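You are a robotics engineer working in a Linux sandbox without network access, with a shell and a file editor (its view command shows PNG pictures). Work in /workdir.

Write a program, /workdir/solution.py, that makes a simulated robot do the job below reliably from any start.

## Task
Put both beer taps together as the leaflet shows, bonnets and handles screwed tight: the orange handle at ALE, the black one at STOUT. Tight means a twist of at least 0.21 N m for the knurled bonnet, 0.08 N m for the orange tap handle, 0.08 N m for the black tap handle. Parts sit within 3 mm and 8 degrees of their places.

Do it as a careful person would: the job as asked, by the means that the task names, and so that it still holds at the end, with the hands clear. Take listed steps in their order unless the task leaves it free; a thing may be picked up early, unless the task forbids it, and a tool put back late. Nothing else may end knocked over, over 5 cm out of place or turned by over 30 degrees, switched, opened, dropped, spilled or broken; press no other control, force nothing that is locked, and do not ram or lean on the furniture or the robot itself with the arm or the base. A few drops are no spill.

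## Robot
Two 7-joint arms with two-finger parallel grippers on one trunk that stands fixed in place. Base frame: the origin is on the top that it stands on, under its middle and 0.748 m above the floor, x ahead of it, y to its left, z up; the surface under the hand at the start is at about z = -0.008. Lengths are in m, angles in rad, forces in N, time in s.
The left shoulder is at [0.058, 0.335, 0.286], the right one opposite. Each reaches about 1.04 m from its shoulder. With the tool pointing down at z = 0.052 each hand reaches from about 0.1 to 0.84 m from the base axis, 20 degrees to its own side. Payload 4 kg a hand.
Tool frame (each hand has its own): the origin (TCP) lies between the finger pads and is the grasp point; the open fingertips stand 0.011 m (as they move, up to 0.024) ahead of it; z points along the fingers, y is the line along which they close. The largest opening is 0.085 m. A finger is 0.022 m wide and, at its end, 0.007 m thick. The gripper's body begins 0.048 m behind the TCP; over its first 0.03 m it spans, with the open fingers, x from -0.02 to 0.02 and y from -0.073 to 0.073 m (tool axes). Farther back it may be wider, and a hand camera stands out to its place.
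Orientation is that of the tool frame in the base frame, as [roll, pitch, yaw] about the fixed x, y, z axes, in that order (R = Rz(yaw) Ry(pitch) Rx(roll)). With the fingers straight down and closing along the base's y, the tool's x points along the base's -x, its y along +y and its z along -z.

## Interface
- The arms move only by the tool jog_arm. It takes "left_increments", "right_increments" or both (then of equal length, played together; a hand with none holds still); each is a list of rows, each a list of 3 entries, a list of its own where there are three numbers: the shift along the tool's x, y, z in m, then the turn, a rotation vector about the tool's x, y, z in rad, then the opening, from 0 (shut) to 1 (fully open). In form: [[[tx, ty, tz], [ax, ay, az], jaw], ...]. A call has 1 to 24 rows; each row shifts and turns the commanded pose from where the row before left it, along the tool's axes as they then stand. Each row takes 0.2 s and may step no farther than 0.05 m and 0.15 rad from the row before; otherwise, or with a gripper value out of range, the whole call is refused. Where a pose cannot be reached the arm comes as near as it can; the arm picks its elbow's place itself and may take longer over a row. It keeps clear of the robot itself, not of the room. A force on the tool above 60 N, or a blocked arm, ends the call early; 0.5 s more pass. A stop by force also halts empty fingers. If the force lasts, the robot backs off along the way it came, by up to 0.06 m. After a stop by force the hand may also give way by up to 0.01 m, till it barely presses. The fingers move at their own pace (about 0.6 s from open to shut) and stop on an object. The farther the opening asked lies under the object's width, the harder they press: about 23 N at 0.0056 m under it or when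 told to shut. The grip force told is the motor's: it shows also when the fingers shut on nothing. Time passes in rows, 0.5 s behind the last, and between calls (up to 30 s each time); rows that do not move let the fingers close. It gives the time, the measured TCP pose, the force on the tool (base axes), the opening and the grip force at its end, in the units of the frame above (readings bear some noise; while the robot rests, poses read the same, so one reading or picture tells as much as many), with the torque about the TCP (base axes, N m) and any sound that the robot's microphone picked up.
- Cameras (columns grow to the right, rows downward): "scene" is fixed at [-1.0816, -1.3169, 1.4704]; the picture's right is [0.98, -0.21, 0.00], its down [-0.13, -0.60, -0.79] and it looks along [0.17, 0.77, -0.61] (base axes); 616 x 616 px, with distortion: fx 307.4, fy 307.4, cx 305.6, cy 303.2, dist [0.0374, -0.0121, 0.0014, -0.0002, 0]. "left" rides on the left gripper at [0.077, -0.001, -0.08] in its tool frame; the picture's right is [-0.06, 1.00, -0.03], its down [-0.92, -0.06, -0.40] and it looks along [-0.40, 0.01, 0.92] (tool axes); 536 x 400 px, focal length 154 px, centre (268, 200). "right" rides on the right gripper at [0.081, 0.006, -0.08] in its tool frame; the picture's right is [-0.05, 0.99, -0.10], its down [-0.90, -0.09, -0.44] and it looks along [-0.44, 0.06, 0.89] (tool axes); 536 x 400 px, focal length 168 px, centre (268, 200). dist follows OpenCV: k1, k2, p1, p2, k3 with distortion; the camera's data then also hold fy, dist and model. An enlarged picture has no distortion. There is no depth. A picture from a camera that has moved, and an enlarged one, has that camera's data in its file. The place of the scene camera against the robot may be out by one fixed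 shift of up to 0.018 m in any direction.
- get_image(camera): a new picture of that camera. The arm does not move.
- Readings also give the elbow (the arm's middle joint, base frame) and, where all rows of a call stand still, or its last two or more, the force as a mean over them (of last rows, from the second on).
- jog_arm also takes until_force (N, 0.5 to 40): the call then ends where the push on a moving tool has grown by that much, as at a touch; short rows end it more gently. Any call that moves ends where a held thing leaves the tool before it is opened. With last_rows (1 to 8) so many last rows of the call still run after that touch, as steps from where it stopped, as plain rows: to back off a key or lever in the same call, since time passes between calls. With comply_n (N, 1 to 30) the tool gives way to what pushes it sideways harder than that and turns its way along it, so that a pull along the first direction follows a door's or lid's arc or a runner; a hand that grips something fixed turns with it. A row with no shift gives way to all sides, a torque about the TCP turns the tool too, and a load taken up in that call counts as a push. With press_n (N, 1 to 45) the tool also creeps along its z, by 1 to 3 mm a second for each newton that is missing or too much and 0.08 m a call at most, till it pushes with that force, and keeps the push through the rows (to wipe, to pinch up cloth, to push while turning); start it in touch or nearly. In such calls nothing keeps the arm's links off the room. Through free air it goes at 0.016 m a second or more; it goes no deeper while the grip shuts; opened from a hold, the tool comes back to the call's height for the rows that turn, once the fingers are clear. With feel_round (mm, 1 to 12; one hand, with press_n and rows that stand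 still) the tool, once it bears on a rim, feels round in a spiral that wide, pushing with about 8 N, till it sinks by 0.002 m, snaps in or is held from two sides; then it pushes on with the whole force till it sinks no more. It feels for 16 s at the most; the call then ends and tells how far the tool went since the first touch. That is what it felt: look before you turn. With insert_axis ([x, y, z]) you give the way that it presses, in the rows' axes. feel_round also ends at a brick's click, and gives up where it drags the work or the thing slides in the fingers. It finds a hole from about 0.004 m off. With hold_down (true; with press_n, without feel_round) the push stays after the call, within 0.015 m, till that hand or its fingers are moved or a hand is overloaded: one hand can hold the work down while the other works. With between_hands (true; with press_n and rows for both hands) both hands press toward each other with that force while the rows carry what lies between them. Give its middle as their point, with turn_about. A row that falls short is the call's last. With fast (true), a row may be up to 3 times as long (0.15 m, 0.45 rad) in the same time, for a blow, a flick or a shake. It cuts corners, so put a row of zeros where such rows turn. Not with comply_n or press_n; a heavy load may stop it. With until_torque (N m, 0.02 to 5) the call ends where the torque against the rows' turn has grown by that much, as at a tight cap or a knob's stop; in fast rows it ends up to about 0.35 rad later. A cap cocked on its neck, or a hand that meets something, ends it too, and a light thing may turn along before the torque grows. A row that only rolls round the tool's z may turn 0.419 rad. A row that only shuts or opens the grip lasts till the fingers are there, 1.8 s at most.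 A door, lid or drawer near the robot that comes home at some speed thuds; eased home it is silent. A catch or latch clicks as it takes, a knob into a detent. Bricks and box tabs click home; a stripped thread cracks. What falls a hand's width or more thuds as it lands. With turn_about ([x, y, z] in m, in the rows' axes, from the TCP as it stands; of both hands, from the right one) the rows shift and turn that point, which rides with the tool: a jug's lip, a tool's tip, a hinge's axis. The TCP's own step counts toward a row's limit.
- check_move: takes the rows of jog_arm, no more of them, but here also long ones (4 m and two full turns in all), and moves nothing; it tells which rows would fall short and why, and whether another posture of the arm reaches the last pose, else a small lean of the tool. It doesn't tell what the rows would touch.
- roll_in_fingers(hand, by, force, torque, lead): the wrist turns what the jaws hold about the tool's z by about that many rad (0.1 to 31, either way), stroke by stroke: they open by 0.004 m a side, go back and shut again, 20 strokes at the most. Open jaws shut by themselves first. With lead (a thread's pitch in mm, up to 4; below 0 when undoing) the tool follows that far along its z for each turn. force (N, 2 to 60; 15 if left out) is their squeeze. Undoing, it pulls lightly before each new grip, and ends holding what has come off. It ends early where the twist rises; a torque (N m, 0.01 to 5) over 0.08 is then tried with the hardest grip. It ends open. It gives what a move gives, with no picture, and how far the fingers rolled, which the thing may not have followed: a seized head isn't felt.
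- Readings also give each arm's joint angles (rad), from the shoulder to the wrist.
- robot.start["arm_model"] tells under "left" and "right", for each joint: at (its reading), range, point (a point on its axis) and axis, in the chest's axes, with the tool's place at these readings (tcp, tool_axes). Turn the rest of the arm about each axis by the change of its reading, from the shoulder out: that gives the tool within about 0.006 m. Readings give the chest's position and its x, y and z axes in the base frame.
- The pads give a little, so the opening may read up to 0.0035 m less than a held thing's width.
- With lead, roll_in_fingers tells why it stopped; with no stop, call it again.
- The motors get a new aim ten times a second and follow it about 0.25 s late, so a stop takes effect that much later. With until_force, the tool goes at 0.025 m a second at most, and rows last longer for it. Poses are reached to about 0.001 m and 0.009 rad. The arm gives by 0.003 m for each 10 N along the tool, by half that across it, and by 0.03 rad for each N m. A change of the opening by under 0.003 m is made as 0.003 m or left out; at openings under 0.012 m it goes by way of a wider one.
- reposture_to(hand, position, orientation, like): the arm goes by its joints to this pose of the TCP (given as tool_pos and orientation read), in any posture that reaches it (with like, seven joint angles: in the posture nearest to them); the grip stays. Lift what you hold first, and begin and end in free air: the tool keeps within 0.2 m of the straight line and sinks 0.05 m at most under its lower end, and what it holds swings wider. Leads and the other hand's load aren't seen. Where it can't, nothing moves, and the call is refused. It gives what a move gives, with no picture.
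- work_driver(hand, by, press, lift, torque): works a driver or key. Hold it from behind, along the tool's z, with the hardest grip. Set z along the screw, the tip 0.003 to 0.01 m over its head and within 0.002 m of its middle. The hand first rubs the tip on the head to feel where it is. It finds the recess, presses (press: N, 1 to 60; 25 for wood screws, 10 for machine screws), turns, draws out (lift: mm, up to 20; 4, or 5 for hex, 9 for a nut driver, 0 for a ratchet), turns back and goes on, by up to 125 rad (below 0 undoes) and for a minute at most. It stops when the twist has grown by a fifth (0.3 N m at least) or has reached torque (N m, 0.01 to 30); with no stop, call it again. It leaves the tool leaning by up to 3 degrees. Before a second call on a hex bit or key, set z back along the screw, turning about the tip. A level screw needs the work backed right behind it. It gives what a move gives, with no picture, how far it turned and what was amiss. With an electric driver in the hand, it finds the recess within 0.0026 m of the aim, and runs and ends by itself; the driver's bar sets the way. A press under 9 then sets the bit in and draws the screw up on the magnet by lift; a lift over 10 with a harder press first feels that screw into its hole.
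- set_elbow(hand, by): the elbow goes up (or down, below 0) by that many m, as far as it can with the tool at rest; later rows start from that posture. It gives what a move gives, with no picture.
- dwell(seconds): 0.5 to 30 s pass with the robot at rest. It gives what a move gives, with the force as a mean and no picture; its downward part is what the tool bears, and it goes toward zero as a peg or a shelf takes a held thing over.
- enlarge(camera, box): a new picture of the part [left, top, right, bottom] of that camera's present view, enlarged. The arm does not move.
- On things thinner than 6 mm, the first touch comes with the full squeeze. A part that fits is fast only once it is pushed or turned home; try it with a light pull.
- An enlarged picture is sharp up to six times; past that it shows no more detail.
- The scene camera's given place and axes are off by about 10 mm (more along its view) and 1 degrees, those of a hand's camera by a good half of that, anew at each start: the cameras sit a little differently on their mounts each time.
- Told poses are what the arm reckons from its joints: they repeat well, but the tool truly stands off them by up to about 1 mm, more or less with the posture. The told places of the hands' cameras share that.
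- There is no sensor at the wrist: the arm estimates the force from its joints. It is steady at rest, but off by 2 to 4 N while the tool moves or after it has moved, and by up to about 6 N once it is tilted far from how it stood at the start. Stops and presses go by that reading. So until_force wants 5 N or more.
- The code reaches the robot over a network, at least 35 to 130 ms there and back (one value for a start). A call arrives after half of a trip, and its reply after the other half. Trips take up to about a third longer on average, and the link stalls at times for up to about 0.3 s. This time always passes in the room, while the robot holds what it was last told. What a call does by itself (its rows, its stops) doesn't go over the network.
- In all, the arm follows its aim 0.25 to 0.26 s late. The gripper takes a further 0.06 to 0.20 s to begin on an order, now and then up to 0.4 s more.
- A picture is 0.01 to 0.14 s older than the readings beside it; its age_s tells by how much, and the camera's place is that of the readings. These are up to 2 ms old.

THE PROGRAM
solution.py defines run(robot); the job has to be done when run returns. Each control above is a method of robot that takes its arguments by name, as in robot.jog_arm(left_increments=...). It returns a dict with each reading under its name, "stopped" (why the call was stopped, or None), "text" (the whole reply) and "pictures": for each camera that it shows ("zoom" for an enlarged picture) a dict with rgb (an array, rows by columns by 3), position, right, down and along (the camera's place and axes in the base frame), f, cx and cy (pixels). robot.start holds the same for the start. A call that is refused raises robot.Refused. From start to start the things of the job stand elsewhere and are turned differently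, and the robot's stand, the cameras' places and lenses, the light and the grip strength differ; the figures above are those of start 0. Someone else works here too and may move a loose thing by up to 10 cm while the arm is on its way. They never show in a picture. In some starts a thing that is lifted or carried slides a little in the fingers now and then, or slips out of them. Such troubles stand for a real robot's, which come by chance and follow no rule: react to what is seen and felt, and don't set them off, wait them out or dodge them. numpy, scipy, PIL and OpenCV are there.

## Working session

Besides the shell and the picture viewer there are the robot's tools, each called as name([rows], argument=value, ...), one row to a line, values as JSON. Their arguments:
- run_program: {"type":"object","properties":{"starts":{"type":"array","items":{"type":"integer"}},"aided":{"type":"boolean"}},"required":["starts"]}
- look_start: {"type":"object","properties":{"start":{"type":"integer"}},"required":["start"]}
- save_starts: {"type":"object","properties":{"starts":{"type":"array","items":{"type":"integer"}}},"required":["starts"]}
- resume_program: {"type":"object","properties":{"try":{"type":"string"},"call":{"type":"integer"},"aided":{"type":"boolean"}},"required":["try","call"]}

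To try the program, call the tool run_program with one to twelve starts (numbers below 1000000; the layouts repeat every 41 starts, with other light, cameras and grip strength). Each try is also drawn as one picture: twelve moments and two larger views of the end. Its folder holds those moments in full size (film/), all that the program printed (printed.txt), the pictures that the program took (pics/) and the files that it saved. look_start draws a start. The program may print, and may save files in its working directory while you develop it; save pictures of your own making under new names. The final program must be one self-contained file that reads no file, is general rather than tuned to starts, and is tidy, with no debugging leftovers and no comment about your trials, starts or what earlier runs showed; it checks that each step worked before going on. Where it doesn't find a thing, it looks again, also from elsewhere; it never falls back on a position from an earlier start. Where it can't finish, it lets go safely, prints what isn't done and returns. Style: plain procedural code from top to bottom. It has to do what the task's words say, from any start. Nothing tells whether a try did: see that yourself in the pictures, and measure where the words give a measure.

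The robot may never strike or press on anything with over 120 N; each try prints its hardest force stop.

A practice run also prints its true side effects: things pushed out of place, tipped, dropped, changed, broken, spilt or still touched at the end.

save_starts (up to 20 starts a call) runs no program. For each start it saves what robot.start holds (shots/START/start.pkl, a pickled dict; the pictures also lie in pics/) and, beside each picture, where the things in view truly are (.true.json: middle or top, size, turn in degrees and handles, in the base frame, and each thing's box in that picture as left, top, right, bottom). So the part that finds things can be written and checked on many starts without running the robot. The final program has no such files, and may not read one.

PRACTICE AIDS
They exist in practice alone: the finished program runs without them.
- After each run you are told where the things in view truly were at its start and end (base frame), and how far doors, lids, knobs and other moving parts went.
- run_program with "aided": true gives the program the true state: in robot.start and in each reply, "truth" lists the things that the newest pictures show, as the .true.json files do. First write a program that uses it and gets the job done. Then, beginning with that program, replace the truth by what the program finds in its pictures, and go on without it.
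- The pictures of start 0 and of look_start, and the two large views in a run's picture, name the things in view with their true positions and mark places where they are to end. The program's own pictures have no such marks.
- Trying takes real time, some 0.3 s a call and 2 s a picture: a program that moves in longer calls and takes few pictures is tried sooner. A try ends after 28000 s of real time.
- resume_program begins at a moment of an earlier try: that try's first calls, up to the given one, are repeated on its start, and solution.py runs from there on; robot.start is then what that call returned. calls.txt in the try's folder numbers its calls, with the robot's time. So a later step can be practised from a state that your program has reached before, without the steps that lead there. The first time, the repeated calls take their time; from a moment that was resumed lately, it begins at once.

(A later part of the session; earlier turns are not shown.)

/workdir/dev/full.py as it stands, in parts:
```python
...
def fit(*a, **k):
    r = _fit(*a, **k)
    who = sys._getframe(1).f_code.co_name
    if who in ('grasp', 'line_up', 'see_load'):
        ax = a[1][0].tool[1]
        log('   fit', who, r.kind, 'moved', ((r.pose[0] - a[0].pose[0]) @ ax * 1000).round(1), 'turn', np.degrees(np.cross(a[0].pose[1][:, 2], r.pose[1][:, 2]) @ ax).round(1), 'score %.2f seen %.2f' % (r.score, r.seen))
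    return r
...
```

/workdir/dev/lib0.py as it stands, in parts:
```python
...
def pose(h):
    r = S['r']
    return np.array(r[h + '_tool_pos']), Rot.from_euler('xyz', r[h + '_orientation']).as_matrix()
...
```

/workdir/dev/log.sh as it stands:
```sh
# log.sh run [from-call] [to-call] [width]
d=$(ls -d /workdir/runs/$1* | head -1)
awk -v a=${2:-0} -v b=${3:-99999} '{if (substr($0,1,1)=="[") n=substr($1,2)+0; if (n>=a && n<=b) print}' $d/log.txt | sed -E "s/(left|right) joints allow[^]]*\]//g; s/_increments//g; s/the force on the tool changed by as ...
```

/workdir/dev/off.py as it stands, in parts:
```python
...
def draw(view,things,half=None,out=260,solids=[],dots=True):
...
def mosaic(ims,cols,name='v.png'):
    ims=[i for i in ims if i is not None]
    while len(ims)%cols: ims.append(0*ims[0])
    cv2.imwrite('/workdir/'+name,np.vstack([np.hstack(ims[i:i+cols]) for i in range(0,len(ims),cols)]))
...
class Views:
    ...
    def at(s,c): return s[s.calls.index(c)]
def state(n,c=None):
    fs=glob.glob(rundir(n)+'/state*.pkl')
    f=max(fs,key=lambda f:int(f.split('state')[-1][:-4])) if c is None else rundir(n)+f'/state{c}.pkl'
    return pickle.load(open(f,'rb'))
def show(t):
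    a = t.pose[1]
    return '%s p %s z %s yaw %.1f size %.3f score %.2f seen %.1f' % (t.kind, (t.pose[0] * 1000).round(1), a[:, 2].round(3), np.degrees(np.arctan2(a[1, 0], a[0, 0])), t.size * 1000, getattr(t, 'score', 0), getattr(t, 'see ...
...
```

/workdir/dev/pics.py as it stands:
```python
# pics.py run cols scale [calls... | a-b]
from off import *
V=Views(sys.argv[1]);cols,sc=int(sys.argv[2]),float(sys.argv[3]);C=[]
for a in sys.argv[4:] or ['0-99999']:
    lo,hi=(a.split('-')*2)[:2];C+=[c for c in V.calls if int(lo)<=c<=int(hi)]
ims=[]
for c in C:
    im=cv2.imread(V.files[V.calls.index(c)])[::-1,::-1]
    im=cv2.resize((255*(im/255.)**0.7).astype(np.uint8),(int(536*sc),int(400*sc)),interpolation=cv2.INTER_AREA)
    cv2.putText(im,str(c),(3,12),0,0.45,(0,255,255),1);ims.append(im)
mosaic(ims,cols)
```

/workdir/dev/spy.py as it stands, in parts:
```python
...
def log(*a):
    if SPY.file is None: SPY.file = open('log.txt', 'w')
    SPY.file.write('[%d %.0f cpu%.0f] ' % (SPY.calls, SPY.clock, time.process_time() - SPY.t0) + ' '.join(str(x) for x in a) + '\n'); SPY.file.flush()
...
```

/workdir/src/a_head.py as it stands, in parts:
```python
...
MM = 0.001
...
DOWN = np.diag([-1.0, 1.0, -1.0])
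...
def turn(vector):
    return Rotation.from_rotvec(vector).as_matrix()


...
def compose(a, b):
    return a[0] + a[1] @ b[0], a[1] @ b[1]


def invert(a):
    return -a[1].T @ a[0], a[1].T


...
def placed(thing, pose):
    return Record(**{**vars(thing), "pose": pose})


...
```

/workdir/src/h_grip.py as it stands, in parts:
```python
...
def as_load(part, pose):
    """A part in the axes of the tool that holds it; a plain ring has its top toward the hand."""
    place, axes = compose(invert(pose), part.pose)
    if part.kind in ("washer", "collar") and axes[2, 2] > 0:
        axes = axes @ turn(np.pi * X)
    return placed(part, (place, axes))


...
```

```bash
cd /workdir && sh dev/log.sh 028_start162 700 817 230 | grep -v "^\S* \S* \. {\(left\|right\): [0-9]*} " | head -90
```

```text
[700 1223] . {left: 9, until_force: 8} p [0.3269, 0.0318, 0.4118] F [1.2, 4.2, 0.5] M [-0.36, 0.05, -0.04] gap 0.0404 0.1 el1 | 
[704 1227] > grasp -> True 
[709 1238] . reposture_to {hand: right, position: [0.31, -0.33, 0.7], like: [0.0, -0.402, 0.0, 1.075, -0.0, 1.683, -0.0], orientation: [3.142, -0.785, 0.0]} p [0.31, -0.3297, 0.7005] F [0.9, 1.3, -2.3] M [-0.16, -0.15, -0.22] gap 
[709 1238] > hand_over right STOUT -> True 
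[712 1243] fit line_up lever moved [-0.9 -0.4 0. ] turn [ 0. 0. -0.] score 0.46 seen 0.42
[714 1246] > line_up left STOUT [0. 0. 0.] -> True (<black handle p [-2.2 0.2 47.4] z [-0.015 -0.005 -1. ] score 0.54 seen 0.6>, rise 17.3)
[715 1248] . {left: 11, until_force: 6} p [0.4469, 0.0288, 0.202] F [0.9, 0.3, 1.7] M [-0.23, 0.11, 0.03] gap 0.026 25.7 el2 | stopped in row 10 (left hand): TOUCH
[716 1250] . {left: 24, press_n: 4, until_torque: 0.25} p [0.4474, 0.0296, 0.2019] F [-0.6, 1.9, 2.6] M [-0.46, -0.1, 0.06] gap 0.026 26.0 el2 | stopped in row 3 (left hand): the torque grew by the amount asked
[716 1250] > STOP twist start_thread stopped in row 3 (left hand): the torque grew by the amount asked
[718 1253] > put_on left STOUT -> True 
[724 1258] > see_on_tap left STOUT black handle -> <black handle p [446.2 27.3 155.7] z [-0.019 -0.003 1. ] score 0.59 seen 2.0> rise 6.6 off [-1.5 -0.4]
[727 1261] fit grasp black handle moved [-0.2 0.2 0. ] turn [-0.2 0.4 -0. ] score 0.65 seen 1.00
[728 1264] . {left: 8, until_force: 8} p [0.4456, 0.0277, 0.2027] F [-1.7, 1.5, 1.0] M [-0.34, -0.26, 0.06] gap 0.0384 0.1 el3 | 
[732 1269] > grasp -> True 
[733 1282] . {left: 24, press_n: 4, until_torque: 0.25} p [0.4459, 0.027, 0.2015] F [0.7, 0.8, 4.4] M [-0.04, 0.23, 0.05] gap 0.026 25.1 el16 | 
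[734 1328] . roll_in_fingers {hand: left, by: 10, force: 20, torque: 0.13, lead: 1.5} p [0.4466, 0.0281, 0.1993] F [-0.4, 1.2, 0.1] M [-0.26, -0.09, 0.26] gap 0.0384 0.1 el16 | fingers rolled: 10.001 strokes: 4
[734 1328] > roll_part left 10 0.13 -> None 10.001
[735 1377] . roll_in_fingers {hand: left, by: 10, force: 20, torque: 0.13, lead: 1.5} p [0.4469, 0.0274, 0.1974] F [-1.0, 1.3, 0.5] M [-0.22, -0.27, 0.07] gap 0.0384 0.0 el6 | fingers rolled: 7.034 strokes: 5 stopped: the twist at
[735 1377] > roll_part left 10 0.13 -> the twist at the wrist rose to the torque asked for 7.034
[742 1385] > tighten left -> 0.14 [0.2, 0.11, 0.14] grip 26
[745 1390] . set_elbow {hand: left, by: 0.1} p [0.4467, 0.0271, 0.2572] F [0.4, 1.2, 1.1] M [-0.3, -0.06, 0.1] gap 0.0456 0.1 el4 | 
[751 1394] > see_on_tap left STOUT black handle -> <black handle p [447.8 28.7 151.5] z [-0.002 0.008 1. ] score 0.64 seen 2.0> rise 2.3 off [0.1 1. ]
[755 1404] fit grasp black handle moved [-0.7 -0.7 -0. ] turn [-0.5 0.8 -0. ] score 0.61 seen 1.00
[756 1407] . {left: 8, until_force: 8} p [0.4475, 0.0286, 0.1976] F [-0.1, 1.1, 0.3] M [-0.39, -0.09, 0.22] gap 0.0376 0.1 el6 | 
[759 1410] > grasp -> True 
[760 1464] . roll_in_fingers {hand: left, by: -9, force: 20, torque: 0.4, lead: -1.5} p [0.4461, 0.0277, 0.2005] F [-1.4, 2.0, 0.9] M [-0.58, -0.16, 0.12] gap 0.0388 0.0 el9 | fingers rolled: -9.006 strokes: 4
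[760 1464] > roll_part left -9 0.4 -> None -9.006
[763 1468] . set_elbow {hand: left, by: 0.1} p [0.4464, 0.0276, 0.2605] F [0.0, 1.7, 0.8] M [-0.44, 0.04, 0.01] gap 0.0508 0.1 el7 | 
[767 1472] . set_elbow {hand: left, by: 0.1} p [0.5368, -0.0029, 0.2402] F [0.9, -0.1, 0.5] M [0.05, 0.14, 0.11] gap 0.0508 0.1 el4 | 
[770 1474] > see_on_tap left STOUT black handle -> <black handle p [447.6 27.1 153.1] z [-0.007 -0.004 1. ] score 0.61 seen 2.0> rise 3.9 off [-0.1 -0.6]
[773 1477] fit grasp black handle moved [ 0. -0.1 -0. ] turn [-0.2 0.3 -0. ] score 0.60 seen 1.00
[774 1480] . {left: 8, until_force: 8} p [0.4475, 0.0266, 0.2005] F [-1.4, 0.9, 1.7] M [-0.24, -0.28, 0.1] gap 0.0376 0.1 el6 | 
[778 1485] > grasp -> True 
[779 1494] . {left: 24, press_n: 4, until_torque: 0.25} p [0.4474, 0.027, 0.1992] F [0.2, 2.5, 2.5] M [-0.03, 0.07, 0.1] gap 0.026 25.5 el12 | 
[780 1520] . roll_in_fingers {hand: left, by: 10, force: 20, torque: 0.13, lead: 1.5} p [0.447, 0.0264, 0.1986] F [0.6, 0.4, 0.5] M [-0.16, 0.05, 0.14] gap 0.0388 0.2 el12 | fingers rolled: 3.526 strokes: 3 stopped: the twist at t
[780 1520] > roll_part left 10 0.13 -> the twist at the wrist rose to the torque asked for 3.526
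[789 1533] > tighten left -> 0.12999999999999998 [0.11, 0.08, 0.13, 0.13] grip 26
[797 1541] > see_on_tap left STOUT black handle -> <black handle p [447.9 28.1 151.8] z [0.001 0.005 1. ] score 0.62 seen 2.0> rise 2.6 off [0.2 0.4]
[801 1552] fit grasp black handle moved [-0.5 -0.2 -0. ] turn [-0.5 0.7 0. ] score 0.60 seen 1.00
[802 1555] . {left: 8, until_force: 8} p [0.4479, 0.0281, 0.1991] F [-0.2, 2.1, 1.5] M [-0.21, 0.0, 0.1] gap 0.0376 0.1 el16 | 
[805 1559] > grasp -> True 
[806 1612] . roll_in_fingers {hand: left, by: -9, force: 20, torque: 0.4, lead: -1.5} p [0.4469, 0.0279, 0.2008] F [-0.1, 0.9, 0.9] M [-0.21, 0.06, 0.21] gap 0.0388 0.1 el10 | fingers rolled: -9.006 strokes: 4
[806 1612] > roll_part left -9 0.4 -> None -9.006
[809 1617] . set_elbow {hand: left, by: 0.1} p [0.4475, 0.0276, 0.2613] F [-0.4, 0.5, 0.2] M [-0.1, -0.1, 0.17] gap 0.0508 0.1 el1 | 
[815 1622] > see_on_tap left STOUT black handle -> <black handle p [447.8 27. 153.1] z [-0.006 -0.004 1. ] score 0.60 seen 2.0> rise 3.9 off [ 0.1 -0.7]
[817 1628] CHECKPOINT 817 end
```

```bash
cd /workdir && cat > dev/rises.py <<'EOF'
import re,glob,sys
for d in sorted(sum([glob.glob('/workdir/runs/%s_*'%a) for a in sys.argv[1:]],[])):
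    o={}
    for l in open(d+'/log.txt'):
        m=re.search(r'see_on_tap +(\w+) (\w+) (.*?) -> <.*z \[(.*?)\].*score (\S+) .*rise (\S+)',l)
        if m: o.setdefault(m.group(3).split()[-1],[]).append(m.group(1)[0]+m.group(6)+('(%s)'%m.group(5) if float(m.group(5))<.5 else ''))
    print(d[-12:].split('start')[1].ljust(4),' | '.join(k[:2]+' '+' '.join(v) for k,v in o.items()))
EOF
python3 dev/rises.py 027 028; grep -h calibrate_camera runs/028*/log.txt | cut -c1-200 | sed 's/.*<label//' 
```

```text
1    le r0.3 r0.2 | wa l0.1 r-0.1 | bo r2.9 r-0.4 l3.8 l-0.0 | co l-0.9 r-1.5 | ha l4.3 l0.9 l4.0 l0.5
2    le r0.3 r0.5 | wa r-0.0 r-0.2 | bo r3.1 r-0.7 l3.5 l0.1 | co l-0.6 l-0.8 | ha l5.5 l1.7 r5.2 r0.7
29   le r0.0 l-0.4 | wa l0.4 l0.2 | bo l3.8 l-0.8 r5.4 r0.2 r0.1 | co r-1.4 l-2.2 | ha l5.0 l1.0 r5.1 r1.0
30   le l-0.0(0.48) l1.2 | wa l1.5 r0.2 | bo r1.8 r-1.1 l3.4 l0.9 | co l-0.1 l0.1 | ha l7.1 l2.1 l7.7 l2.1
39   le r-0.3 l-0.7 | wa l-1.5 l-1.5 | bo r2.7 r-1.2 r2.1 r-0.9 | co r-2.0 r-1.9 | ha r3.7 r0.1 l2.5 l-0.9
8    le l1.1
131  le l-1.1 l-1.3 | wa l-0.5 l-0.8 | bo r3.4 r-0.8 r4.5 r-0.6 | co l-1.7 r-0.5 | ha l4.1 l-1.5 r4.4 r0.6
162  le r-0.1 r0.6 | wa r-0.7 l1.7 | bo l5.6 l1.2 l4.8 l1.4 | co r-0.5 r-0.2 | ha r3.8 r0.3 l6.6 l2.3 l3.9 l2.6 l3.9
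43   le r-0.1 r-0.3 | wa r-0.0 r-0.1 | bo r4.0 r-0.7 l3.4 l0.1 | co l0.9 l0.4 | ha l5.8 l2.0 r5.1 r0.3
44   le l0.6 l0.8 | wa l1.3 l0.8 | bo r2.7 r-0.6 l3.0 l-0.2 | co r-0.3 r-0.1 | ha l6.0 l1.2 r4.8 r0.9
60   le l1.1 l1.0 | wa l1.1 r-0.4 | bo r1.8 r-0.8 l4.1 l0.4 | co r-0.4 r-0.4 | ha r4.3 r0.8 l5.4 l1.4
61   le r0.2 l0.2 | wa l-0.1 r-0.3 | bo l3.7 l-0.6 r2.4 r-0.4 | co l-0.2 l-0.3 | ha l4.9 l1.1 r4.8 r0.3
73   le r0.2 r0.4 | wa r0.8 l1.0 | bo r4.8 r-0.7 r3.0 r-0.1 | co r-0.4 r-0.3 | ha l5.3 l1.8 l4.8 l1.3
78   le r-0.0 r0.5 | wa l-1.0 r-0.6 | bo r2.7 r-1.0 l2.5 l-1.1 | co r-0.7 l-0.7 | ha l4.7 l0.0 r5.3 r0.2
 p [260.2  67.7   3.7] z [0. 0. 1.] yaw -6.6 size 0.965 score 0.00 seen 0.0> 0.4119147348910947
 p [261.1  67.    4.3] z [0. 0. 1.] yaw -6.6 size 0.974 score 0.00 seen 0.0> 0.29476065422394665
 p [501.3  95.6  -1.1] z [0. 0. 1.] yaw -87.5 size 0.971 score 0.00 seen 0.0> 0.45715302142846653
 p [501.2  96.   -3.9] z [0. 0. 1.] yaw -87.3 size 0.977 score 0.00 seen 0.0> 0.364442091901422
 p [226.9 -15.4   1.9] z [0. 0. 1.] yaw -5.1 size 1.016 score 0.00 seen 0.0> 0.3679461586333235
 p [227.7 -14.8   1.6] z [0. 0. 1.] yaw -5.1 size 1.016 score 0.00 seen 0.0> 0.5808385685705796
 p [228.6 -62.6  -3.4] z [0. 0. 1.] yaw -2.9 size 0.930 score 0.00 seen 0.0> 0.46548340561795576
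 p [229.2 -63.4  -3.6] z [0. 0. 1.] yaw -2.8 size 0.928 score 0.00 seen 0.0> 0.22948059176794713
 p [238.1 -85.5  -4.1] z [0. 0. 1.] yaw 6.0 size 0.924 score 0.00 seen 0.0> 0.17605897702212442
 p [238.2 -85.2  -4.6] z [0. 0. 1.] yaw 6.1 size 0.923 score 0.00 seen 0.0> 0.14938310665737398
 p [255.9 -22.4   1.8] z [0. 0. 1.] yaw -1.3 size 0.997 score 0.00 seen 0.0> 0.310057555120329
 p [255.7 -22.3   1.9] z [0. 0. 1.] yaw -1.2 size 0.996 score 0.00 seen 0.0> 0.22342150460663143
 p [142.5 -79.    0.2] z [0. 0. 1.] yaw -2.3 size 1.009 score 0.00 seen 0.0> 0.18920267994140952
 p [142.1 -79.1  -0.6] z [0. 0. 1.] yaw -2.4 size 1.009 score 0.00 seen 0.0> 0.2457720643880087
 p [176.2 -61.5  -3. ] z [0. 0. 1.] yaw 3.5 size 1.043 score 0.00 seen 0.0> 0.40917014464932255
 p [176.  -62.8  -3.5] z [0. 0. 1.] yaw 3.4 size 1.047 score 0.00 seen 0.0> 0.7097016598454029
```

```bash
cd /workdir && sh dev/log.sh 028_start162 119 332 200 | grep -v "^\S* \S* \. {\(left\|right\): [0-9]*} " | grep -v "^ \|reposture\|set_elbow" | head -90; grep -h find_slot runs/028*/log.txt | sed 's/.*->//' | tr '\n' ' '; sh dev/log.sh 028_start60 400 412 220
```

```text
[121 176] > STOP travel travel stopped in row 9 (right hand): the held thing left the tool
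[121 176] > NO TRAVEL line_up right [0.4977 0.0908 0.1463] [0.5613 0.0335 0.1712] [-0.0044 -0.0002 -1. ]
[121 176] > line_up right ALE [0. 0. 0.] -> False (<lever p [-0.6 0.1 28.1] z [-0.003 -0.003 -1. ] score 0.65 seen 0.8>, rise 35.7)
[121 176] > put_on right ALE -> False 
[127 180] > see_on_tap right ALE lever -> None None
[146 194] > find_parts [3] -> None 
[146 194] > plan_pick -> left <lever p [496.4 103.7 1.9] z [ 0.997 0.034 -0.072] score 0.63 seen 4.8> <grip p [505. 104. 22.] z [-0.07 -0. -1. ] gap 22 cost 0.75> 
[146 194] > plan_pick -> left <lever p [496.4 103.7 1.9] z [ 0.997 0.034 -0.072] score 0.63 seen 4.8> <grip p [505. 104. 22.] z [-0.07 -0. -1. ] gap 22 cost 0.75> 
[156 216] > inspect left <lever p [495.4 103.5 3.8] z [ 0.996 0.038 -0.078] score 0.63 seen 4.8> -> True 
[156 216] > plan_pick -> left <lever p [495.4 103.5 3.8] z [ 0.996 0.038 -0.078] score 0.63 seen 4.8> <grip p [504. 104. 24.] z [-0.08 -0. -1. ] gap 22 cost 0.76> 
[159 220] fit grasp lever moved [-0.4 -0.1 -0. ] turn [-0. 1.2 0.7] score 0.66 seen 1.00
[160 223] . {left: 8, until_force: 8} p [0.5027, 0.1035, 0.0238] F [0.3, 2.1, 0.7] M [-0.44, 0.06, 0.12] gap 0.0212 0.0 el1 | 
[164 228] > grasp -> True 
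[166 230] > pick -> True 
[173 242] fit grasp lever moved [-0.5 0.3 -0. ] turn [-0.8 -0.8 -0. ] score 0.64 seen 0.86
[174 245] . {right: 8, until_force: 8} p [0.3298, -0.0331, 0.4097] F [0.6, -0.4, 1.1] M [0.09, 0.04, 0.19] gap 0.022 0.1 el0 | 
[178 250] > grasp -> True 
[183 259] > hand_over left ALE -> True 
[186 264] fit line_up neck moved [-0.1 -0.8 -0. ] turn [-0. 0.1 -0. ] score 0.59 seen 1.00
[190 268] > line_up right ALE [0. 0. 0.] -> True (<lever p [-0.3 0.4 45. ] z [-0.028 -0.007 -1. ] score 0.64 seen 0.9>, rise 29.4)
[191 272] . {right: 17, until_force: 6} p [0.562, 0.0346, 0.1273] F [-3.1, 0.2, 4.6] M [-0.17, -0.29, 0.3] gap 0.0072 25.5 el2 | 
[191 272] > find_slot right ALE -> True -0.1
[193 276] > put_on right ALE -> True 
[199 280] > see_on_tap right ALE lever -> <lever p [560.1 33.3 82.3] z [-0.008 0. 1. ] score 0.72 seen 1.0> rise -0.1 off [-0.8 0.4]
[199 280] CHECKPOINT 199 INSTALL STOUT lever
[199 280] > plan_pick -> left <lever p [741.9 93. 29. ] z [-0.003 -0.002 1. ] score 0.61 seen 3.8> <grip p [738. 94. 56.] z [ 0.25 -0.06 -0.97] gap 22 cost 1.28> 
[199 280] > plan_pick -> left <lever p [741.9 93. 29. ] z [-0.003 -0.002 1. ] score 0.61 seen 3.8> <grip p [738. 94. 56.] z [ 0.25 -0.06 -0.97] gap 22 cost 1.28> 
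[209 296] > inspect left <lever p [740.3 93.6 29.8] z [0. 0. 1.] score 0.61 seen 3.8> -> True 
[209 296] > plan_pick -> left <lever p [740.3 93.6 29.8] z [0. 0. 1.] score 0.61 seen 3.8> <grip p [736. 95. 57.] z [ 0.25 -0.07 -0.97] gap 22 cost 1.28> 
[212 298] fit grasp lever moved [-0.3 -0.5 -0. ] turn [ 0. -0.1 0. ] score 0.66 seen 0.83
[213 302] . {left: 8, until_force: 8} p [0.7359, 0.0956, 0.0578] F [0.6, 0.9, 1.7] M [-0.23, 0.22, 0.08] gap 0.0228 0.0 el0 | 
[215 304] > grasp -> True 
[217 306] > pick -> True 
[220 310] > line_up left STOUT [0. 0. 0.] -> False (<lever p [-1.4 -1.1 28.5] z [ 0.109 0.005 -0.994] score 0.66 seen 0.8>, rise 61.7)
[220 310] > put_on left STOUT -> False 
[223 316] . {left: 15, until_force: 6} p [0.429, 0.2109, 0.0688] F [-0.6, 1.4, 0.6] M [-0.2, 0.0, 0.03] gap 0.0072 26.0 el1 | stopped in row 10 (left hand): TOUCH
[225 319] > lay_down left -> None 
[243 328] > find_parts [3] -> None 
[243 328] > tidy_up left -> None 
[243 328] > plan_pick -> left <lever p [458.8 228. -0.6] z [ 0.995 -0.055 -0.083] score 0.44 seen 4.6> <grip p [467. 228. 19.] z [-0.08 0. -1. ] gap 22 cost 0.77> 
[243 328] > plan_pick -> left <lever p [458.8 228. -0.6] z [ 0.995 -0.055 -0.083] score 0.44 seen 4.6> <grip p [467. 228. 19.] z [-0.08 0. -1. ] gap 22 cost 0.77> 
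[249 340] > inspect left <lever p [458.1 228.4 -0.7] z [ 0.996 -0.049 -0.071] score 0.44 seen 4.6> -> True 
[249 340] > plan_pick -> left <lever p [458.1 228.4 -0.7] z [ 0.996 -0.049 -0.071] score 0.44 seen 4.6> <grip p [466. 228. 19.] z [-0.07 0. -1. ] gap 22 cost 0.75> 
[252 343] fit grasp lever moved [0.9 0.1 0. ] turn [ 0. 0. -0.1] score 0.44 seen 1.00
[253 346] . {left: 8, until_force: 8} p [0.4677, 0.2282, 0.0194] F [0.4, 0.7, 0.2] M [-0.23, 0.02, 0.17] gap 0.022 0.1 el0 | 
[257 350] > grasp -> True 
[258 352] > STOP move pick stopped in row 6 (left hand): the held thing left the tool
[258 352] > pick -> False 
[277 364] > find_parts [3] -> None 
[277 364] > tidy_up left -> None 
[277 364] > plan_pick -> left <lever p [467. 227.5 -0.2] z [ 0.993 -0.039 -0.108] score 0.53 seen 5.9> <grip p [476. 227. 20.] z [-0.11 0. -0.99] gap 22 cost 0.82> 
[277 364] > plan_pick -> left <lever p [467. 227.5 -0.2] z [ 0.993 -0.039 -0.108] score 0.53 seen 5.9> <grip p [476. 227. 20.] z [-0.11 0. -0.99] gap 22 cost 0.82> 
[283 378] > inspect left <lever p [467.3 227.4 -1.4] z [ 0.993 -0.06 -0.098] score 0.53 seen 5.9> -> True 
[283 378] > plan_pick -> left <lever p [467.3 227.4 -1.4] z [ 0.993 -0.06 -0.098] score 0.53 seen 5.9> <grip p [476. 227. 19.] z [-0.1 0.01 -1. ] gap 22 cost 0.80> 
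[286 384] fit grasp lever moved [-0.4 -0.9 -0. ] turn [ 0. 0.2 -0.6] score 0.42 seen 1.00
[287 387] . {left: 9, until_force: 8} p [0.476, 0.2275, 0.0185] F [-1.2, 1.2, 1.4] M [-0.23, -0.14, 0.11] gap 0.022 0.0 el6 | 
[288 388] > grasp -> True 
[290 390] > pick -> True 
[298 403] fit grasp lever moved [-0.3 -0.2 -0. ] turn [ 0.6 -0.3 0. ] score 0.51 seen 0.86
[299 406] . {right: 9, until_force: 8} p [0.3305, -0.0317, 0.4119] F [1.3, -1.2, -1.5] M [0.18, 0.01, 0.34] gap 0.022 0.1 el0 | 
[303 411] > grasp -> True 
[308 421] > hand_over left STOUT -> True 
[311 425] fit line_up neck moved [ 0.2 -0.3 0. ] turn [-0. -0.1 0. ] score 0.63 seen 1.00
[313 428] > line_up right STOUT [0. 0. 0.] -> True (<lever p [-1.2 0.4 46.6] z [ 0.004 0.002 -1. ] score 0.51 seen 0.9>, rise 28.6)
[314 432] . {right: 17, until_force: 6} p [0.4486, 0.029, 0.1396] F [-2.7, 2.2, 1.3] M [-0.3, -0.33, 0.14] gap 0.0072 25.6 el3 | stopped in row 14 (right hand): TOUCH
[315 434] . {right: 12, press_n: 5, insert_axis: [-0.009, 0.006, 1.0]} p [0.4486, 0.0292, 0.1395] F [-2.4, 0.2, 4.9] M [-0.14, -0.19, 0.16] gap 0.0072 26.0 el4 | 
[316 438] . {right: 12, press_n: 5, insert_axis: [-0.009, 0.006, 1.0]} p [0.4482, 0.0292, 0.1394] F [-2.5, 1.0, 5.1] M [-0.15, -0.25, 0.2] gap 0.0072 26.5 el2 | 
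[317 441] . {right: 12, press_n: 5, insert_axis: [-0.011, -0.004, 1.0]} p [0.4483, 0.0291, 0.1393] F [-2.7, -1.3, 4.5] M [0.05, -0.32, 0.05] gap 0.0072 25.9 el4 | 
[318 444] . {right: 12, press_n: 5, insert_axis: [-0.011, -0.004, 1.0]} p [0.4487, 0.0292, 0.1392] F [-2.4, 1.8, 4.1] M [-0.23, -0.31, 0.01] gap 0.0072 26.3 el3 | 
[319 447] . {right: 12, press_n: 5, insert_axis: [-0.013, 0.006, 1.0]} p [0.448, 0.0288, 0.1393] F [-3.3, 3.3, 2.9] M [-0.48, -0.37, 0.1] gap 0.0072 25.9 el1 | 
[320 450] . {right: 12, press_n: 5, insert_axis: [-0.013, 0.006, 1.0]} p [0.4485, 0.0291, 0.1392] F [-2.2, 1.3, 4.3] M [-0.02, -0.18, 0.03] gap 0.0072 26.3 el1 | 
[321 453] . {right: 12, press_n: 5, insert_axis: [-0.019, -0.0, 1.0]} p [0.4483, 0.029, 0.1391] F [-2.9, 2.0, 3.6] M [-0.2, -0.43, 0.05] gap 0.0072 26.2 el2 | 
[322 456] . {right: 12, press_n: 5, insert_axis: [-0.019, -0.0, 1.0]} p [0.4478, 0.0287, 0.1313] F [-3.2, 0.9, -0.4] M [-0.16, -0.59, 0.17] gap 0.0072 26.0 el4 | 
[323 459] . {right: 12, press_n: 5, insert_axis: [-0.019, -0.0, 1.0]} p [0.4486, 0.0283, 0.1281] F [-3.7, -0.4, 6.1] M [-0.25, -0.25, 0.13] gap 0.0072 25.6 el6 | 
[323 459] > find_slot right STOUT -> True -1.0
[325 462] > put_on right STOUT -> True 
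[332 468] > see_on_tap right STOUT lever -> <lever p [448.2 28. 83.1] z [-0.005 0.001 1. ] score 0.73 seen 1.0> rise 0.6 off [0.5 0.3]
[332 468] CHECKPOINT 332 INSTALL ALE washer
[332 468] > plan_pick -> right <washer p [241.3 -29.8 19. ] z [-0.028 0.014 1. ] score 0.80 seen 5.0> <grip p [241. -30. 40.] z [ 0.03 -0.01 -1. ] gap 33 cost 0.06> 
[332 468] > plan_pick -> right <washer p [241.3 -29.8 19. ] z [-0.028 0.014 1. ] score 0.80 seen 5.0> <grip p [241. -30. 40.] z [ 0.03 -0.01 -1. ] gap 33 cost 0.06> 
 True -2.0  True -1.5  True -0.1  True -1.0  True -0.3  True 1.1  True 0.7  True 0.5  True 0.2  True 0.9  True -0.3  True -0.4  True -0.3  True 1.1  True -0.9  True -0.5 [401 697] . {right: 11} p [0.3414, -0.314, 0.1116] F [-2.6, 1.2, -2.0] M [-0.14, -0.34, -0.04] gap 0.0284 0.0 el3 | 
[404 700] . {right: 10} p [0.2795, -0.4409, 0.1113] F [-0.7, 0.0, 0.2] M [-0.08, -0.15, 0.04] gap 0.0284 0.0 el4 | 
[405 700] > inspect right <collar p [ 272.1 -432.2 -0.3] z [-0.058 -0.029 0.998] score 0.78 seen 1.3> -> True 
[405 700] > plan_pick -> right <collar p [ 272.1 -432.2 -0.3] z [-0.058 -0.029 0.998] score 0.78 seen 1.3> <grip p [ 276. -434. 20.] z [-0.19 0.11 -0.98] gap 31 cost 1.31> 
[407 706] . {right: 19} p [0.2866, -0.4408, 0.0732] F [0.3, -1.2, 0.3] M [0.17, 0.14, 0.08] gap 0.0311 0.0 el1 | 
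[408 706] fit grasp collar moved [ 0.5 -1. -0. ] turn [-0. 0.1 0. ] score 0.25 seen 1.00
[408 706] > grasp -> False 
[408 706] > pick -> False 
[408 706] > plan_pick -> right <collar p [ 272.1 -432.2 -0.3] z [-0.058 -0.029 0.998] score 0.78 seen 1.3> <grip p [ 276. -433. 20.] z [-0.2 0.04 -0.98] gap 31 cost 2.09> 
[408 706] > plan_pick -> right <collar p [ 272.1 -432.2 -0.3] z [-0.058 -0.029 0.998] score 0.78 seen 1.3> <grip p [ 276. -433. 20.] z [-0.2 0.04 -0.98] gap 31 cost 2.09> 
[410 709] . {right: 8} p [0.2675, -0.463, 0.107] F [0.7, -0.3, -0.8] M [0.02, 0.13, 0.01] gap 0.0311 0.1 el0 | 
```

```bash
cd /workdir/dev && python3 pics.py 028_start162 3 0.7 212 217 220 252 290 311
```

```text
(no output)
```

View /workdir/v.png

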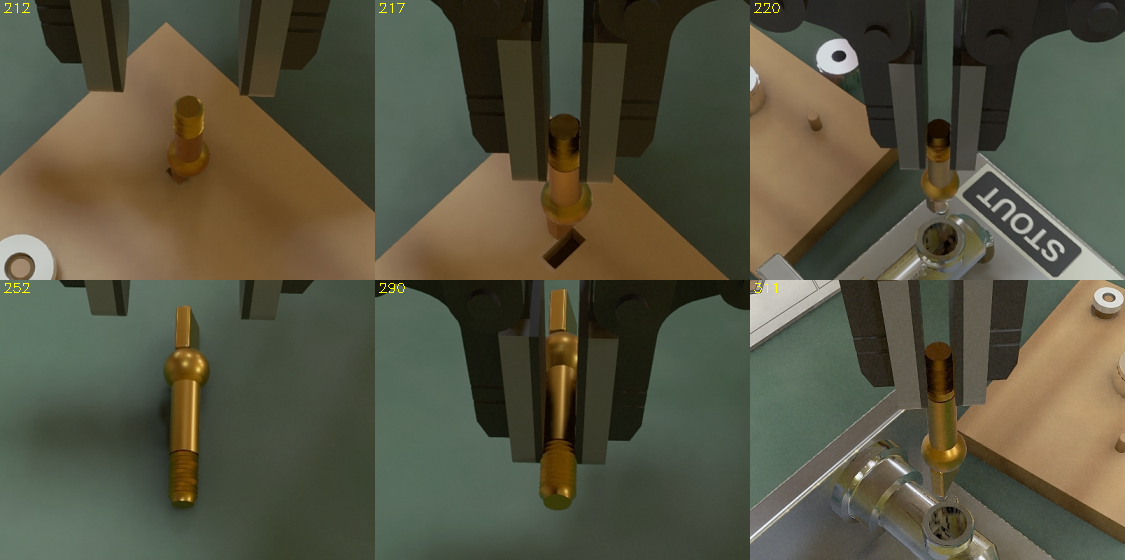

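```bash
cd /workdir/dev && grep -E "^\[(209|220) " ../runs/028_start162/log.txt | cut -c1-250; cat > q.py <<'EOF'
from off import *
V=Views('028_start162');job=state('028_start162');ims=[]
for c in (217,220):
    v=V.at(c);best=[]
    for tilt in (0,.11,.26,.4):
        for yaw in np.arange(0,np.pi,np.pi/6):
            g=Record(kind='lever',size=job.size,pose=compose(v.tool,(np.array([-1.4,0,28.5])*MM,turn(-tilt*Y)@DOWN@turn(yaw*Z))))
            f=fit(g,[v],0.002,[0.001, 0.001, 0.0006, 0.01, 0.05, 0.05, 0.004],axes=v.tool[1]);f.t=(tilt,round(yaw,1));best.append(f)
    best.sort(key=lambda f:-f.score)
    for f in best[:7]: print(c,f.t,show(placed(f,compose(invert(v.tool),f.pose))))
    ims.append(draw(v,best[:1],out=400))
mosaic(ims,2)
EOF
python3 q.py
```

```text
[209 296 cpu44] > inspect  left <lever p [740.3  93.6  29.8] z [0. 0. 1.] yaw 121.7 size 0.977 score 0.61 seen 3.8> -> True 
[209 296 cpu44] > plan_pick  -> left <lever p [740.3  93.6  29.8] z [0. 0. 1.] yaw 121.7 size 0.977 score 0.61 seen 3.8> <grip p [736.  95.  57.] z [ 0.25 -0.07 -0.97] gap 22 cost 1.28> 
[220 310 cpu46] > line_up  left STOUT [0. 0. 0.] -> False ('<lever p [-1.4 -1.1 28.5] z [ 0.109  0.005 -0.994] yaw -136.2 size 0.977 score 0.66 seen 0.8>', 'rise 61.7')
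[220 310 cpu46] > put_on  left STOUT -> False 
217 (0.4, np.float64(1.6)) lever p [-1.2  0.  28.5] z [ 0.395 -0.01  -0.919] yaw 88.8 size 0.977 score 0.32 seen 0.7
217 (0.4, np.float64(1.0)) lever p [-1.3 -0.3 28.4] z [ 0.385  0.006 -0.923] yaw 118.9 size 0.977 score 0.31 seen 0.7
217 (0.4, np.float64(2.6)) lever p [-1.3  0.  28.5] z [ 0.386 -0.008 -0.923] yaw 32.0 size 0.977 score 0.30 seen 0.7
217 (0.26, np.float64(2.1)) lever p [-1.3  0.  28.5] z [ 0.293  0.009 -0.956] yaw 62.6 size 0.977 score 0.30 seen 0.7
217 (0.4, np.float64(0.0)) lever p [-1.2 -0.3 28.6] z [ 0.389  0.002 -0.922] yaw 179.7 size 0.976 score 0.29 seen 0.7
217 (0.11, np.float64(2.6)) lever p [-1.6  0.  28.5] z [ 0.122  0.005 -0.993] yaw 33.4 size 0.976 score 0.29 seen 0.6
217 (0.4, np.float64(0.5)) lever p [-1.4 -0.1 28.6] z [ 0.381 -0.004 -0.925] yaw 148.0 size 0.976 score 0.28 seen 0.7
220 (0.11, np.float64(0.0)) lever p [-0.9 -0.6 28.7] z [ 0.113 -0.001 -0.994] yaw -179.4 size 0.977 score 0.33 seen 0.7
220 (0, np.float64(0.0)) lever p [-1.5 -0.6 28.5] z [ 0.037  0.005 -0.999] yaw 179.5 size 0.976 score 0.30 seen 0.7
220 (0, np.float64(1.0)) lever p [-1.6 -0.5 28.6] z [ 0.007  0.004 -1.   ] yaw 120.2 size 0.976 score 0.28 seen 0.7
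220 (0.4, np.float64(1.6)) lever p [-1.3 -0.6 28.5] z [ 0.385  0.012 -0.923] yaw 91.3 size 0.977 score 0.27 seen 0.7
220 (0.11, np.float64(1.6)) lever p [-1.1 -0.7 28.7] z [ 0.052  0.006 -0.999] yaw 92.0 size 0.976 score 0.27 seen 0.7
220 (0.4, np.float64(2.6)) lever p [-1.3 -0.6 28.5] z [ 0.383  0.011 -0.924] yaw 32.7 size 0.977 score 0.26 seen 0.7
220 (0, np.float64(1.6)) lever p [-1.5 -0.6 28.5] z [ 0.02   0.004 -1.   ] yaw 89.3 size 0.977 score 0.26 seen 0.7
```

View /workdir/v.png

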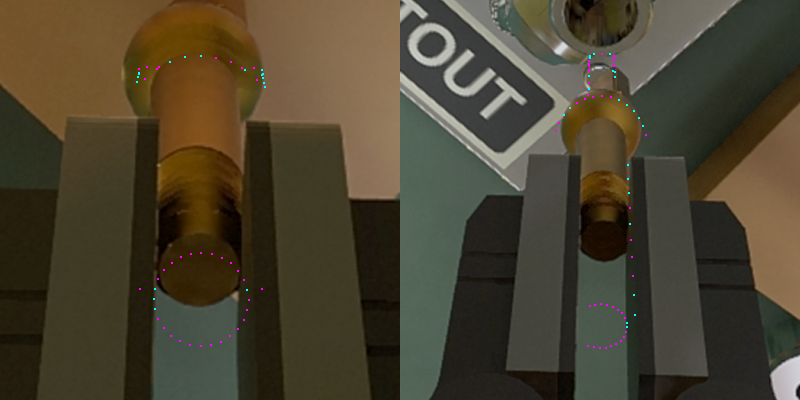

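```bash
cd /workdir/dev && cat > q.py <<'EOF'
from off import *
V=Views('028_start162');job=state('028_start162');ims=[]
v=V.at(217)
part=Record(kind='lever',size=job.size,pose=(np.array([740.3,93.6,29.8])*MM,turn(np.radians(121.7)*Z)))
prior=as_load(part,(np.array([0.7359, 0.0956, 0.0578]),v.tool[1]));print(show(prior))
for c in (217,220):
    v=V.at(c);best=[]
    for tilt,x,z in product((-.3,-.15,0,.15,.3),(-6,-3,0,3,6),(0,4,8)):
            g=placed(prior,compose(v.tool,(prior.pose[0]*[1,0,1]+np.array([x,0,z])*MM,turn(-tilt*Y)@prior.pose[1])))
            f=fit(g,[v],0.002,[0.001, 0.001, 0.0006, 0.01, 0.05, 0.05, 0.004],axes=v.tool[1]);f.t=(tilt,x,z);best.append(f)
            if f.t==(0,0,0): print(c,f.t,show(placed(f,compose(invert(v.tool),f.pose))));ims.append(draw(v,[g],out=400))
    best.sort(key=lambda f:-f.score)
    for f in best[:7]: print(c,f.t,show(placed(f,compose(invert(v.tool),f.pose))))
    ims.append(draw(v,best[:1],out=400))
mosaic(ims,4)
EOF
python3 q.py
```

```text
lever p [-2.7  0.8 28.3] z [ 0.262 -0.    -0.965] yaw -135.6 size 0.977 score 0.00 seen 0.0
217 (0, 0, 0) lever p [-2.8  0.3 28.2] z [ 0.271  0.006 -0.963] yaw -134.2 size 0.977 score 0.27 seen 0.6
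217 (0.15, 3, 8) lever p [-0.8 -0.4 36.4] z [ 0.437  0.001 -0.9  ] yaw -133.4 size 0.975 score 0.46 seen 0.9
217 (0.3, -3, 8) lever p [-5.  -0.3 36.7] z [ 0.528 -0.002 -0.849] yaw -132.2 size 0.976 score 0.45 seen 0.7
217 (0.3, 6, 8) lever p [ 1.7 -0.3 35.9] z [ 0.559 -0.016 -0.829] yaw -132.8 size 0.976 score 0.44 seen 0.8
217 (0.15, 0, 4) lever p [-3.1  0.3 32.4] z [ 0.43  -0.023 -0.903] yaw -136.4 size 0.976 score 0.43 seen 0.7
217 (0, 0, 8) lever p [-3.  -0.5 36.4] z [ 0.27   0.014 -0.963] yaw -132.5 size 0.976 score 0.42 seen 0.7
217 (0.3, 0, 4) lever p [-2.  -0.3 32.5] z [ 0.532 -0.    -0.847] yaw -131.9 size 0.976 score 0.42 seen 0.7
217 (0.15, 6, 4) lever p [ 2.2 -0.2 32.1] z [ 0.441 -0.002 -0.898] yaw -133.6 size 0.976 score 0.42 seen 0.8
220 (0, 0, 0) lever p [-2.8  0.3 28.2] z [ 0.271  0.009 -0.963] yaw -134.1 size 0.977 score 0.23 seen 0.6
220 (0.15, 3, 8) lever p [-0.8 -0.6 36.2] z [ 0.441  0.004 -0.898] yaw -133.7 size 0.976 score 0.50 seen 0.9
220 (0.15, 6, 4) lever p [ 1.9 -0.7 32.3] z [ 0.448  0.004 -0.895] yaw -133.3 size 0.974 score 0.47 seen 0.9
220 (0.3, -3, 8) lever p [-5.  -0.3 36.5] z [ 0.531 -0.005 -0.848] yaw -132.3 size 0.976 score 0.45 seen 0.7
220 (0.3, 6, 8) lever p [ 1.8 -0.8 35.9] z [ 0.557 -0.002 -0.831] yaw -131.5 size 0.977 score 0.45 seen 0.9
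220 (0.15, 0, 8) lever p [-2.4 -0.5 36.4] z [ 0.393  0.008 -0.92 ] yaw -134.0 size 0.976 score 0.42 seen 0.8
220 (0.3, -6, 4) lever p [-9.9 -0.4 32. ] z [ 0.597  0.005 -0.803] yaw -130.0 size 0.976 score 0.42 seen 0.5
220 (0.15, 3, 4) lever p [ 0.5 -0.7 32.3] z [ 0.398  0.006 -0.918] yaw -134.1 size 0.977 score 0.42 seen 0.8
```

View /workdir/v.png

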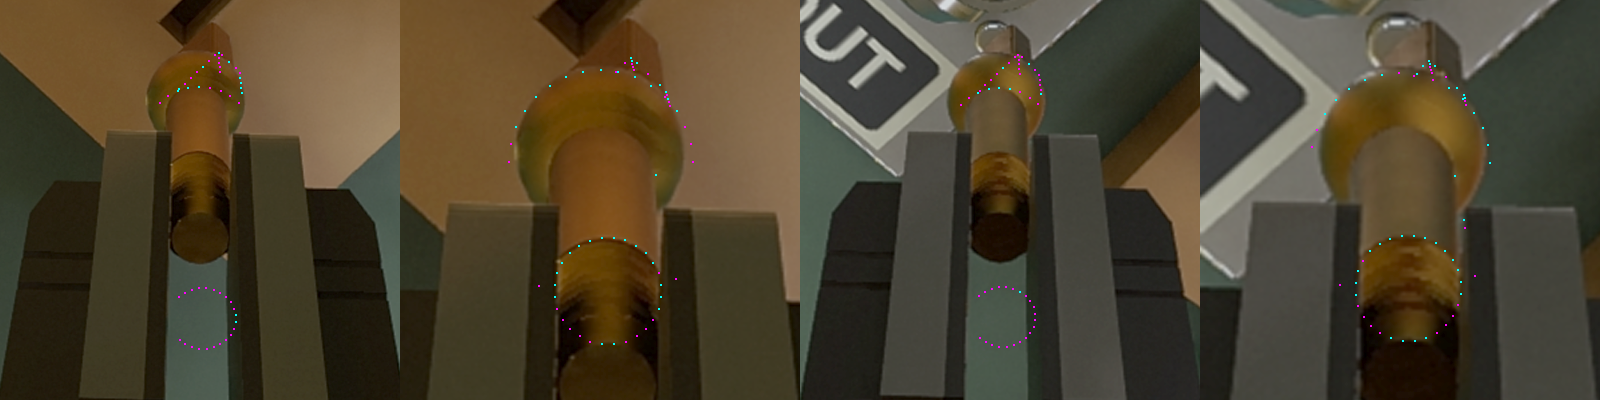

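```bash
cd /workdir/dev && sed -i 's/product((-.3,-.15,0,.15,.3),(-6,-3,0,3,6),(0,4,8))/product((-.3,-.15,0,.15),(-9,-6,-3,0,3),(0,4,8,12,16,20))/' q.py && python3 q.py; sh log.sh 028_start162 212 219 220
```

```text
lever p [-2.7  0.8 28.3] z [ 0.262 -0.    -0.965] yaw -135.6 size 0.977 score 0.00 seen 0.0
217 (0, 0, 0) lever p [-2.8  0.3 28.2] z [ 0.271  0.006 -0.963] yaw -134.2 size 0.977 score 0.27 seen 0.6
217 (0, -9, 20) lever p [-11.2  -0.2  48.7] z [ 0.25   0.009 -0.969] yaw -134.4 size 0.975 score 0.65 seen 0.7
217 (0, -3, 16) lever p [-7.9 -0.3 44.5] z [ 0.265  0.009 -0.965] yaw -133.7 size 0.972 score 0.63 seen 0.7
217 (0, -6, 16) lever p [-8.6 -0.3 45. ] z [ 0.27   0.008 -0.963] yaw -133.8 size 0.973 score 0.62 seen 0.7
217 (0, -3, 12) lever p [-5.7 -0.5 40.6] z [ 0.289  0.008 -0.958] yaw -132.9 size 0.975 score 0.54 seen 0.7
217 (0.15, -6, 20) lever p [-8.9 -0.1 48.3] z [ 0.406  0.007 -0.914] yaw -132.3 size 0.976 score 0.52 seen 0.7
217 (0.15, -3, 16) lever p [-6.2 -0.2 44.2] z [ 0.42   0.005 -0.908] yaw -132.6 size 0.977 score 0.51 seen 0.8
217 (0.15, 0, 12) lever p [-3.4 -0.3 40.1] z [ 0.429  0.002 -0.904] yaw -133.3 size 0.977 score 0.51 seen 0.8
220 (0, 0, 0) lever p [-2.8  0.3 28.2] z [ 0.271  0.009 -0.963] yaw -134.1 size 0.977 score 0.23 seen 0.6
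220 (0, -9, 20) lever p [-11.2  -0.1  48.6] z [ 0.253  0.007 -0.968] yaw -135.4 size 0.976 score 0.60 seen 0.7
220 (0, -6, 16) lever p [-8.6 -0.2 45.1] z [ 0.266  0.005 -0.964] yaw -135.6 size 0.972 score 0.58 seen 0.7
220 (0.15, 0, 12) lever p [-3.4 -0.4 39.9] z [ 0.433  0.004 -0.902] yaw -133.7 size 0.978 score 0.52 seen 0.8
220 (0.15, 3, 8) lever p [-0.8 -0.6 36.2] z [ 0.441  0.004 -0.898] yaw -133.7 size 0.976 score 0.50 seen 0.9
220 (0, -3, 12) lever p [-5.3 -0.5 40.6] z [ 0.294  0.008 -0.956] yaw -133.8 size 0.976 score 0.49 seen 0.7
220 (0.15, -3, 16) lever p [-6.3 -0.2 44.1] z [ 0.42   0.005 -0.908] yaw -134.2 size 0.977 score 0.47 seen 0.8
220 (0.15, -6, 20) lever p [-9.  -0.1 48.3] z [ 0.405  0.009 -0.914] yaw -134.5 size 0.976 score 0.47 seen 0.8
[212 298] fit grasp lever moved [-0.3 -0.5 -0. ] turn [ 0. -0.1 0. ] score 0.66 seen 0.83
[213 302] . {left: 8, until_force: 8} p [0.7359, 0.0956, 0.0578] F [0.6, 0.9, 1.7] M [-0.23, 0.22, 0.08] gap 0.0228 0.0 el0 | 
[214 303] . {left: 2} p [0.7359, 0.0956, 0.0575] F [0.6, 0.9, 1.5] M [-0.23, 0.23, 0.08] gap 0.0228 0.0 el0 | 
[215 304] . {left: 2} p [0.7359, 0.0955, 0.0576] F [0.6, 0.9, 1.6] M [-0.25, 0.26, 0.11] gap 0.0076 25.8 el0 | 
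[215 304] > grasp -> True 
[216 306] . {left: 9} p [0.7366, 0.0955, 0.1121] F [-0.7, 1.6, 0.6] M [-0.26, -0.2, 0.09] gap 0.0072 25.8 el0 | 
[217 306] > pick -> True 
[219 310] . {left: 13} p [0.4459, 0.0291, 0.1726] F [-1.1, 0.3, 0.0] M [-0.1, 0.09, 0.02] gap 0.0072 25.3 el3 | 
```

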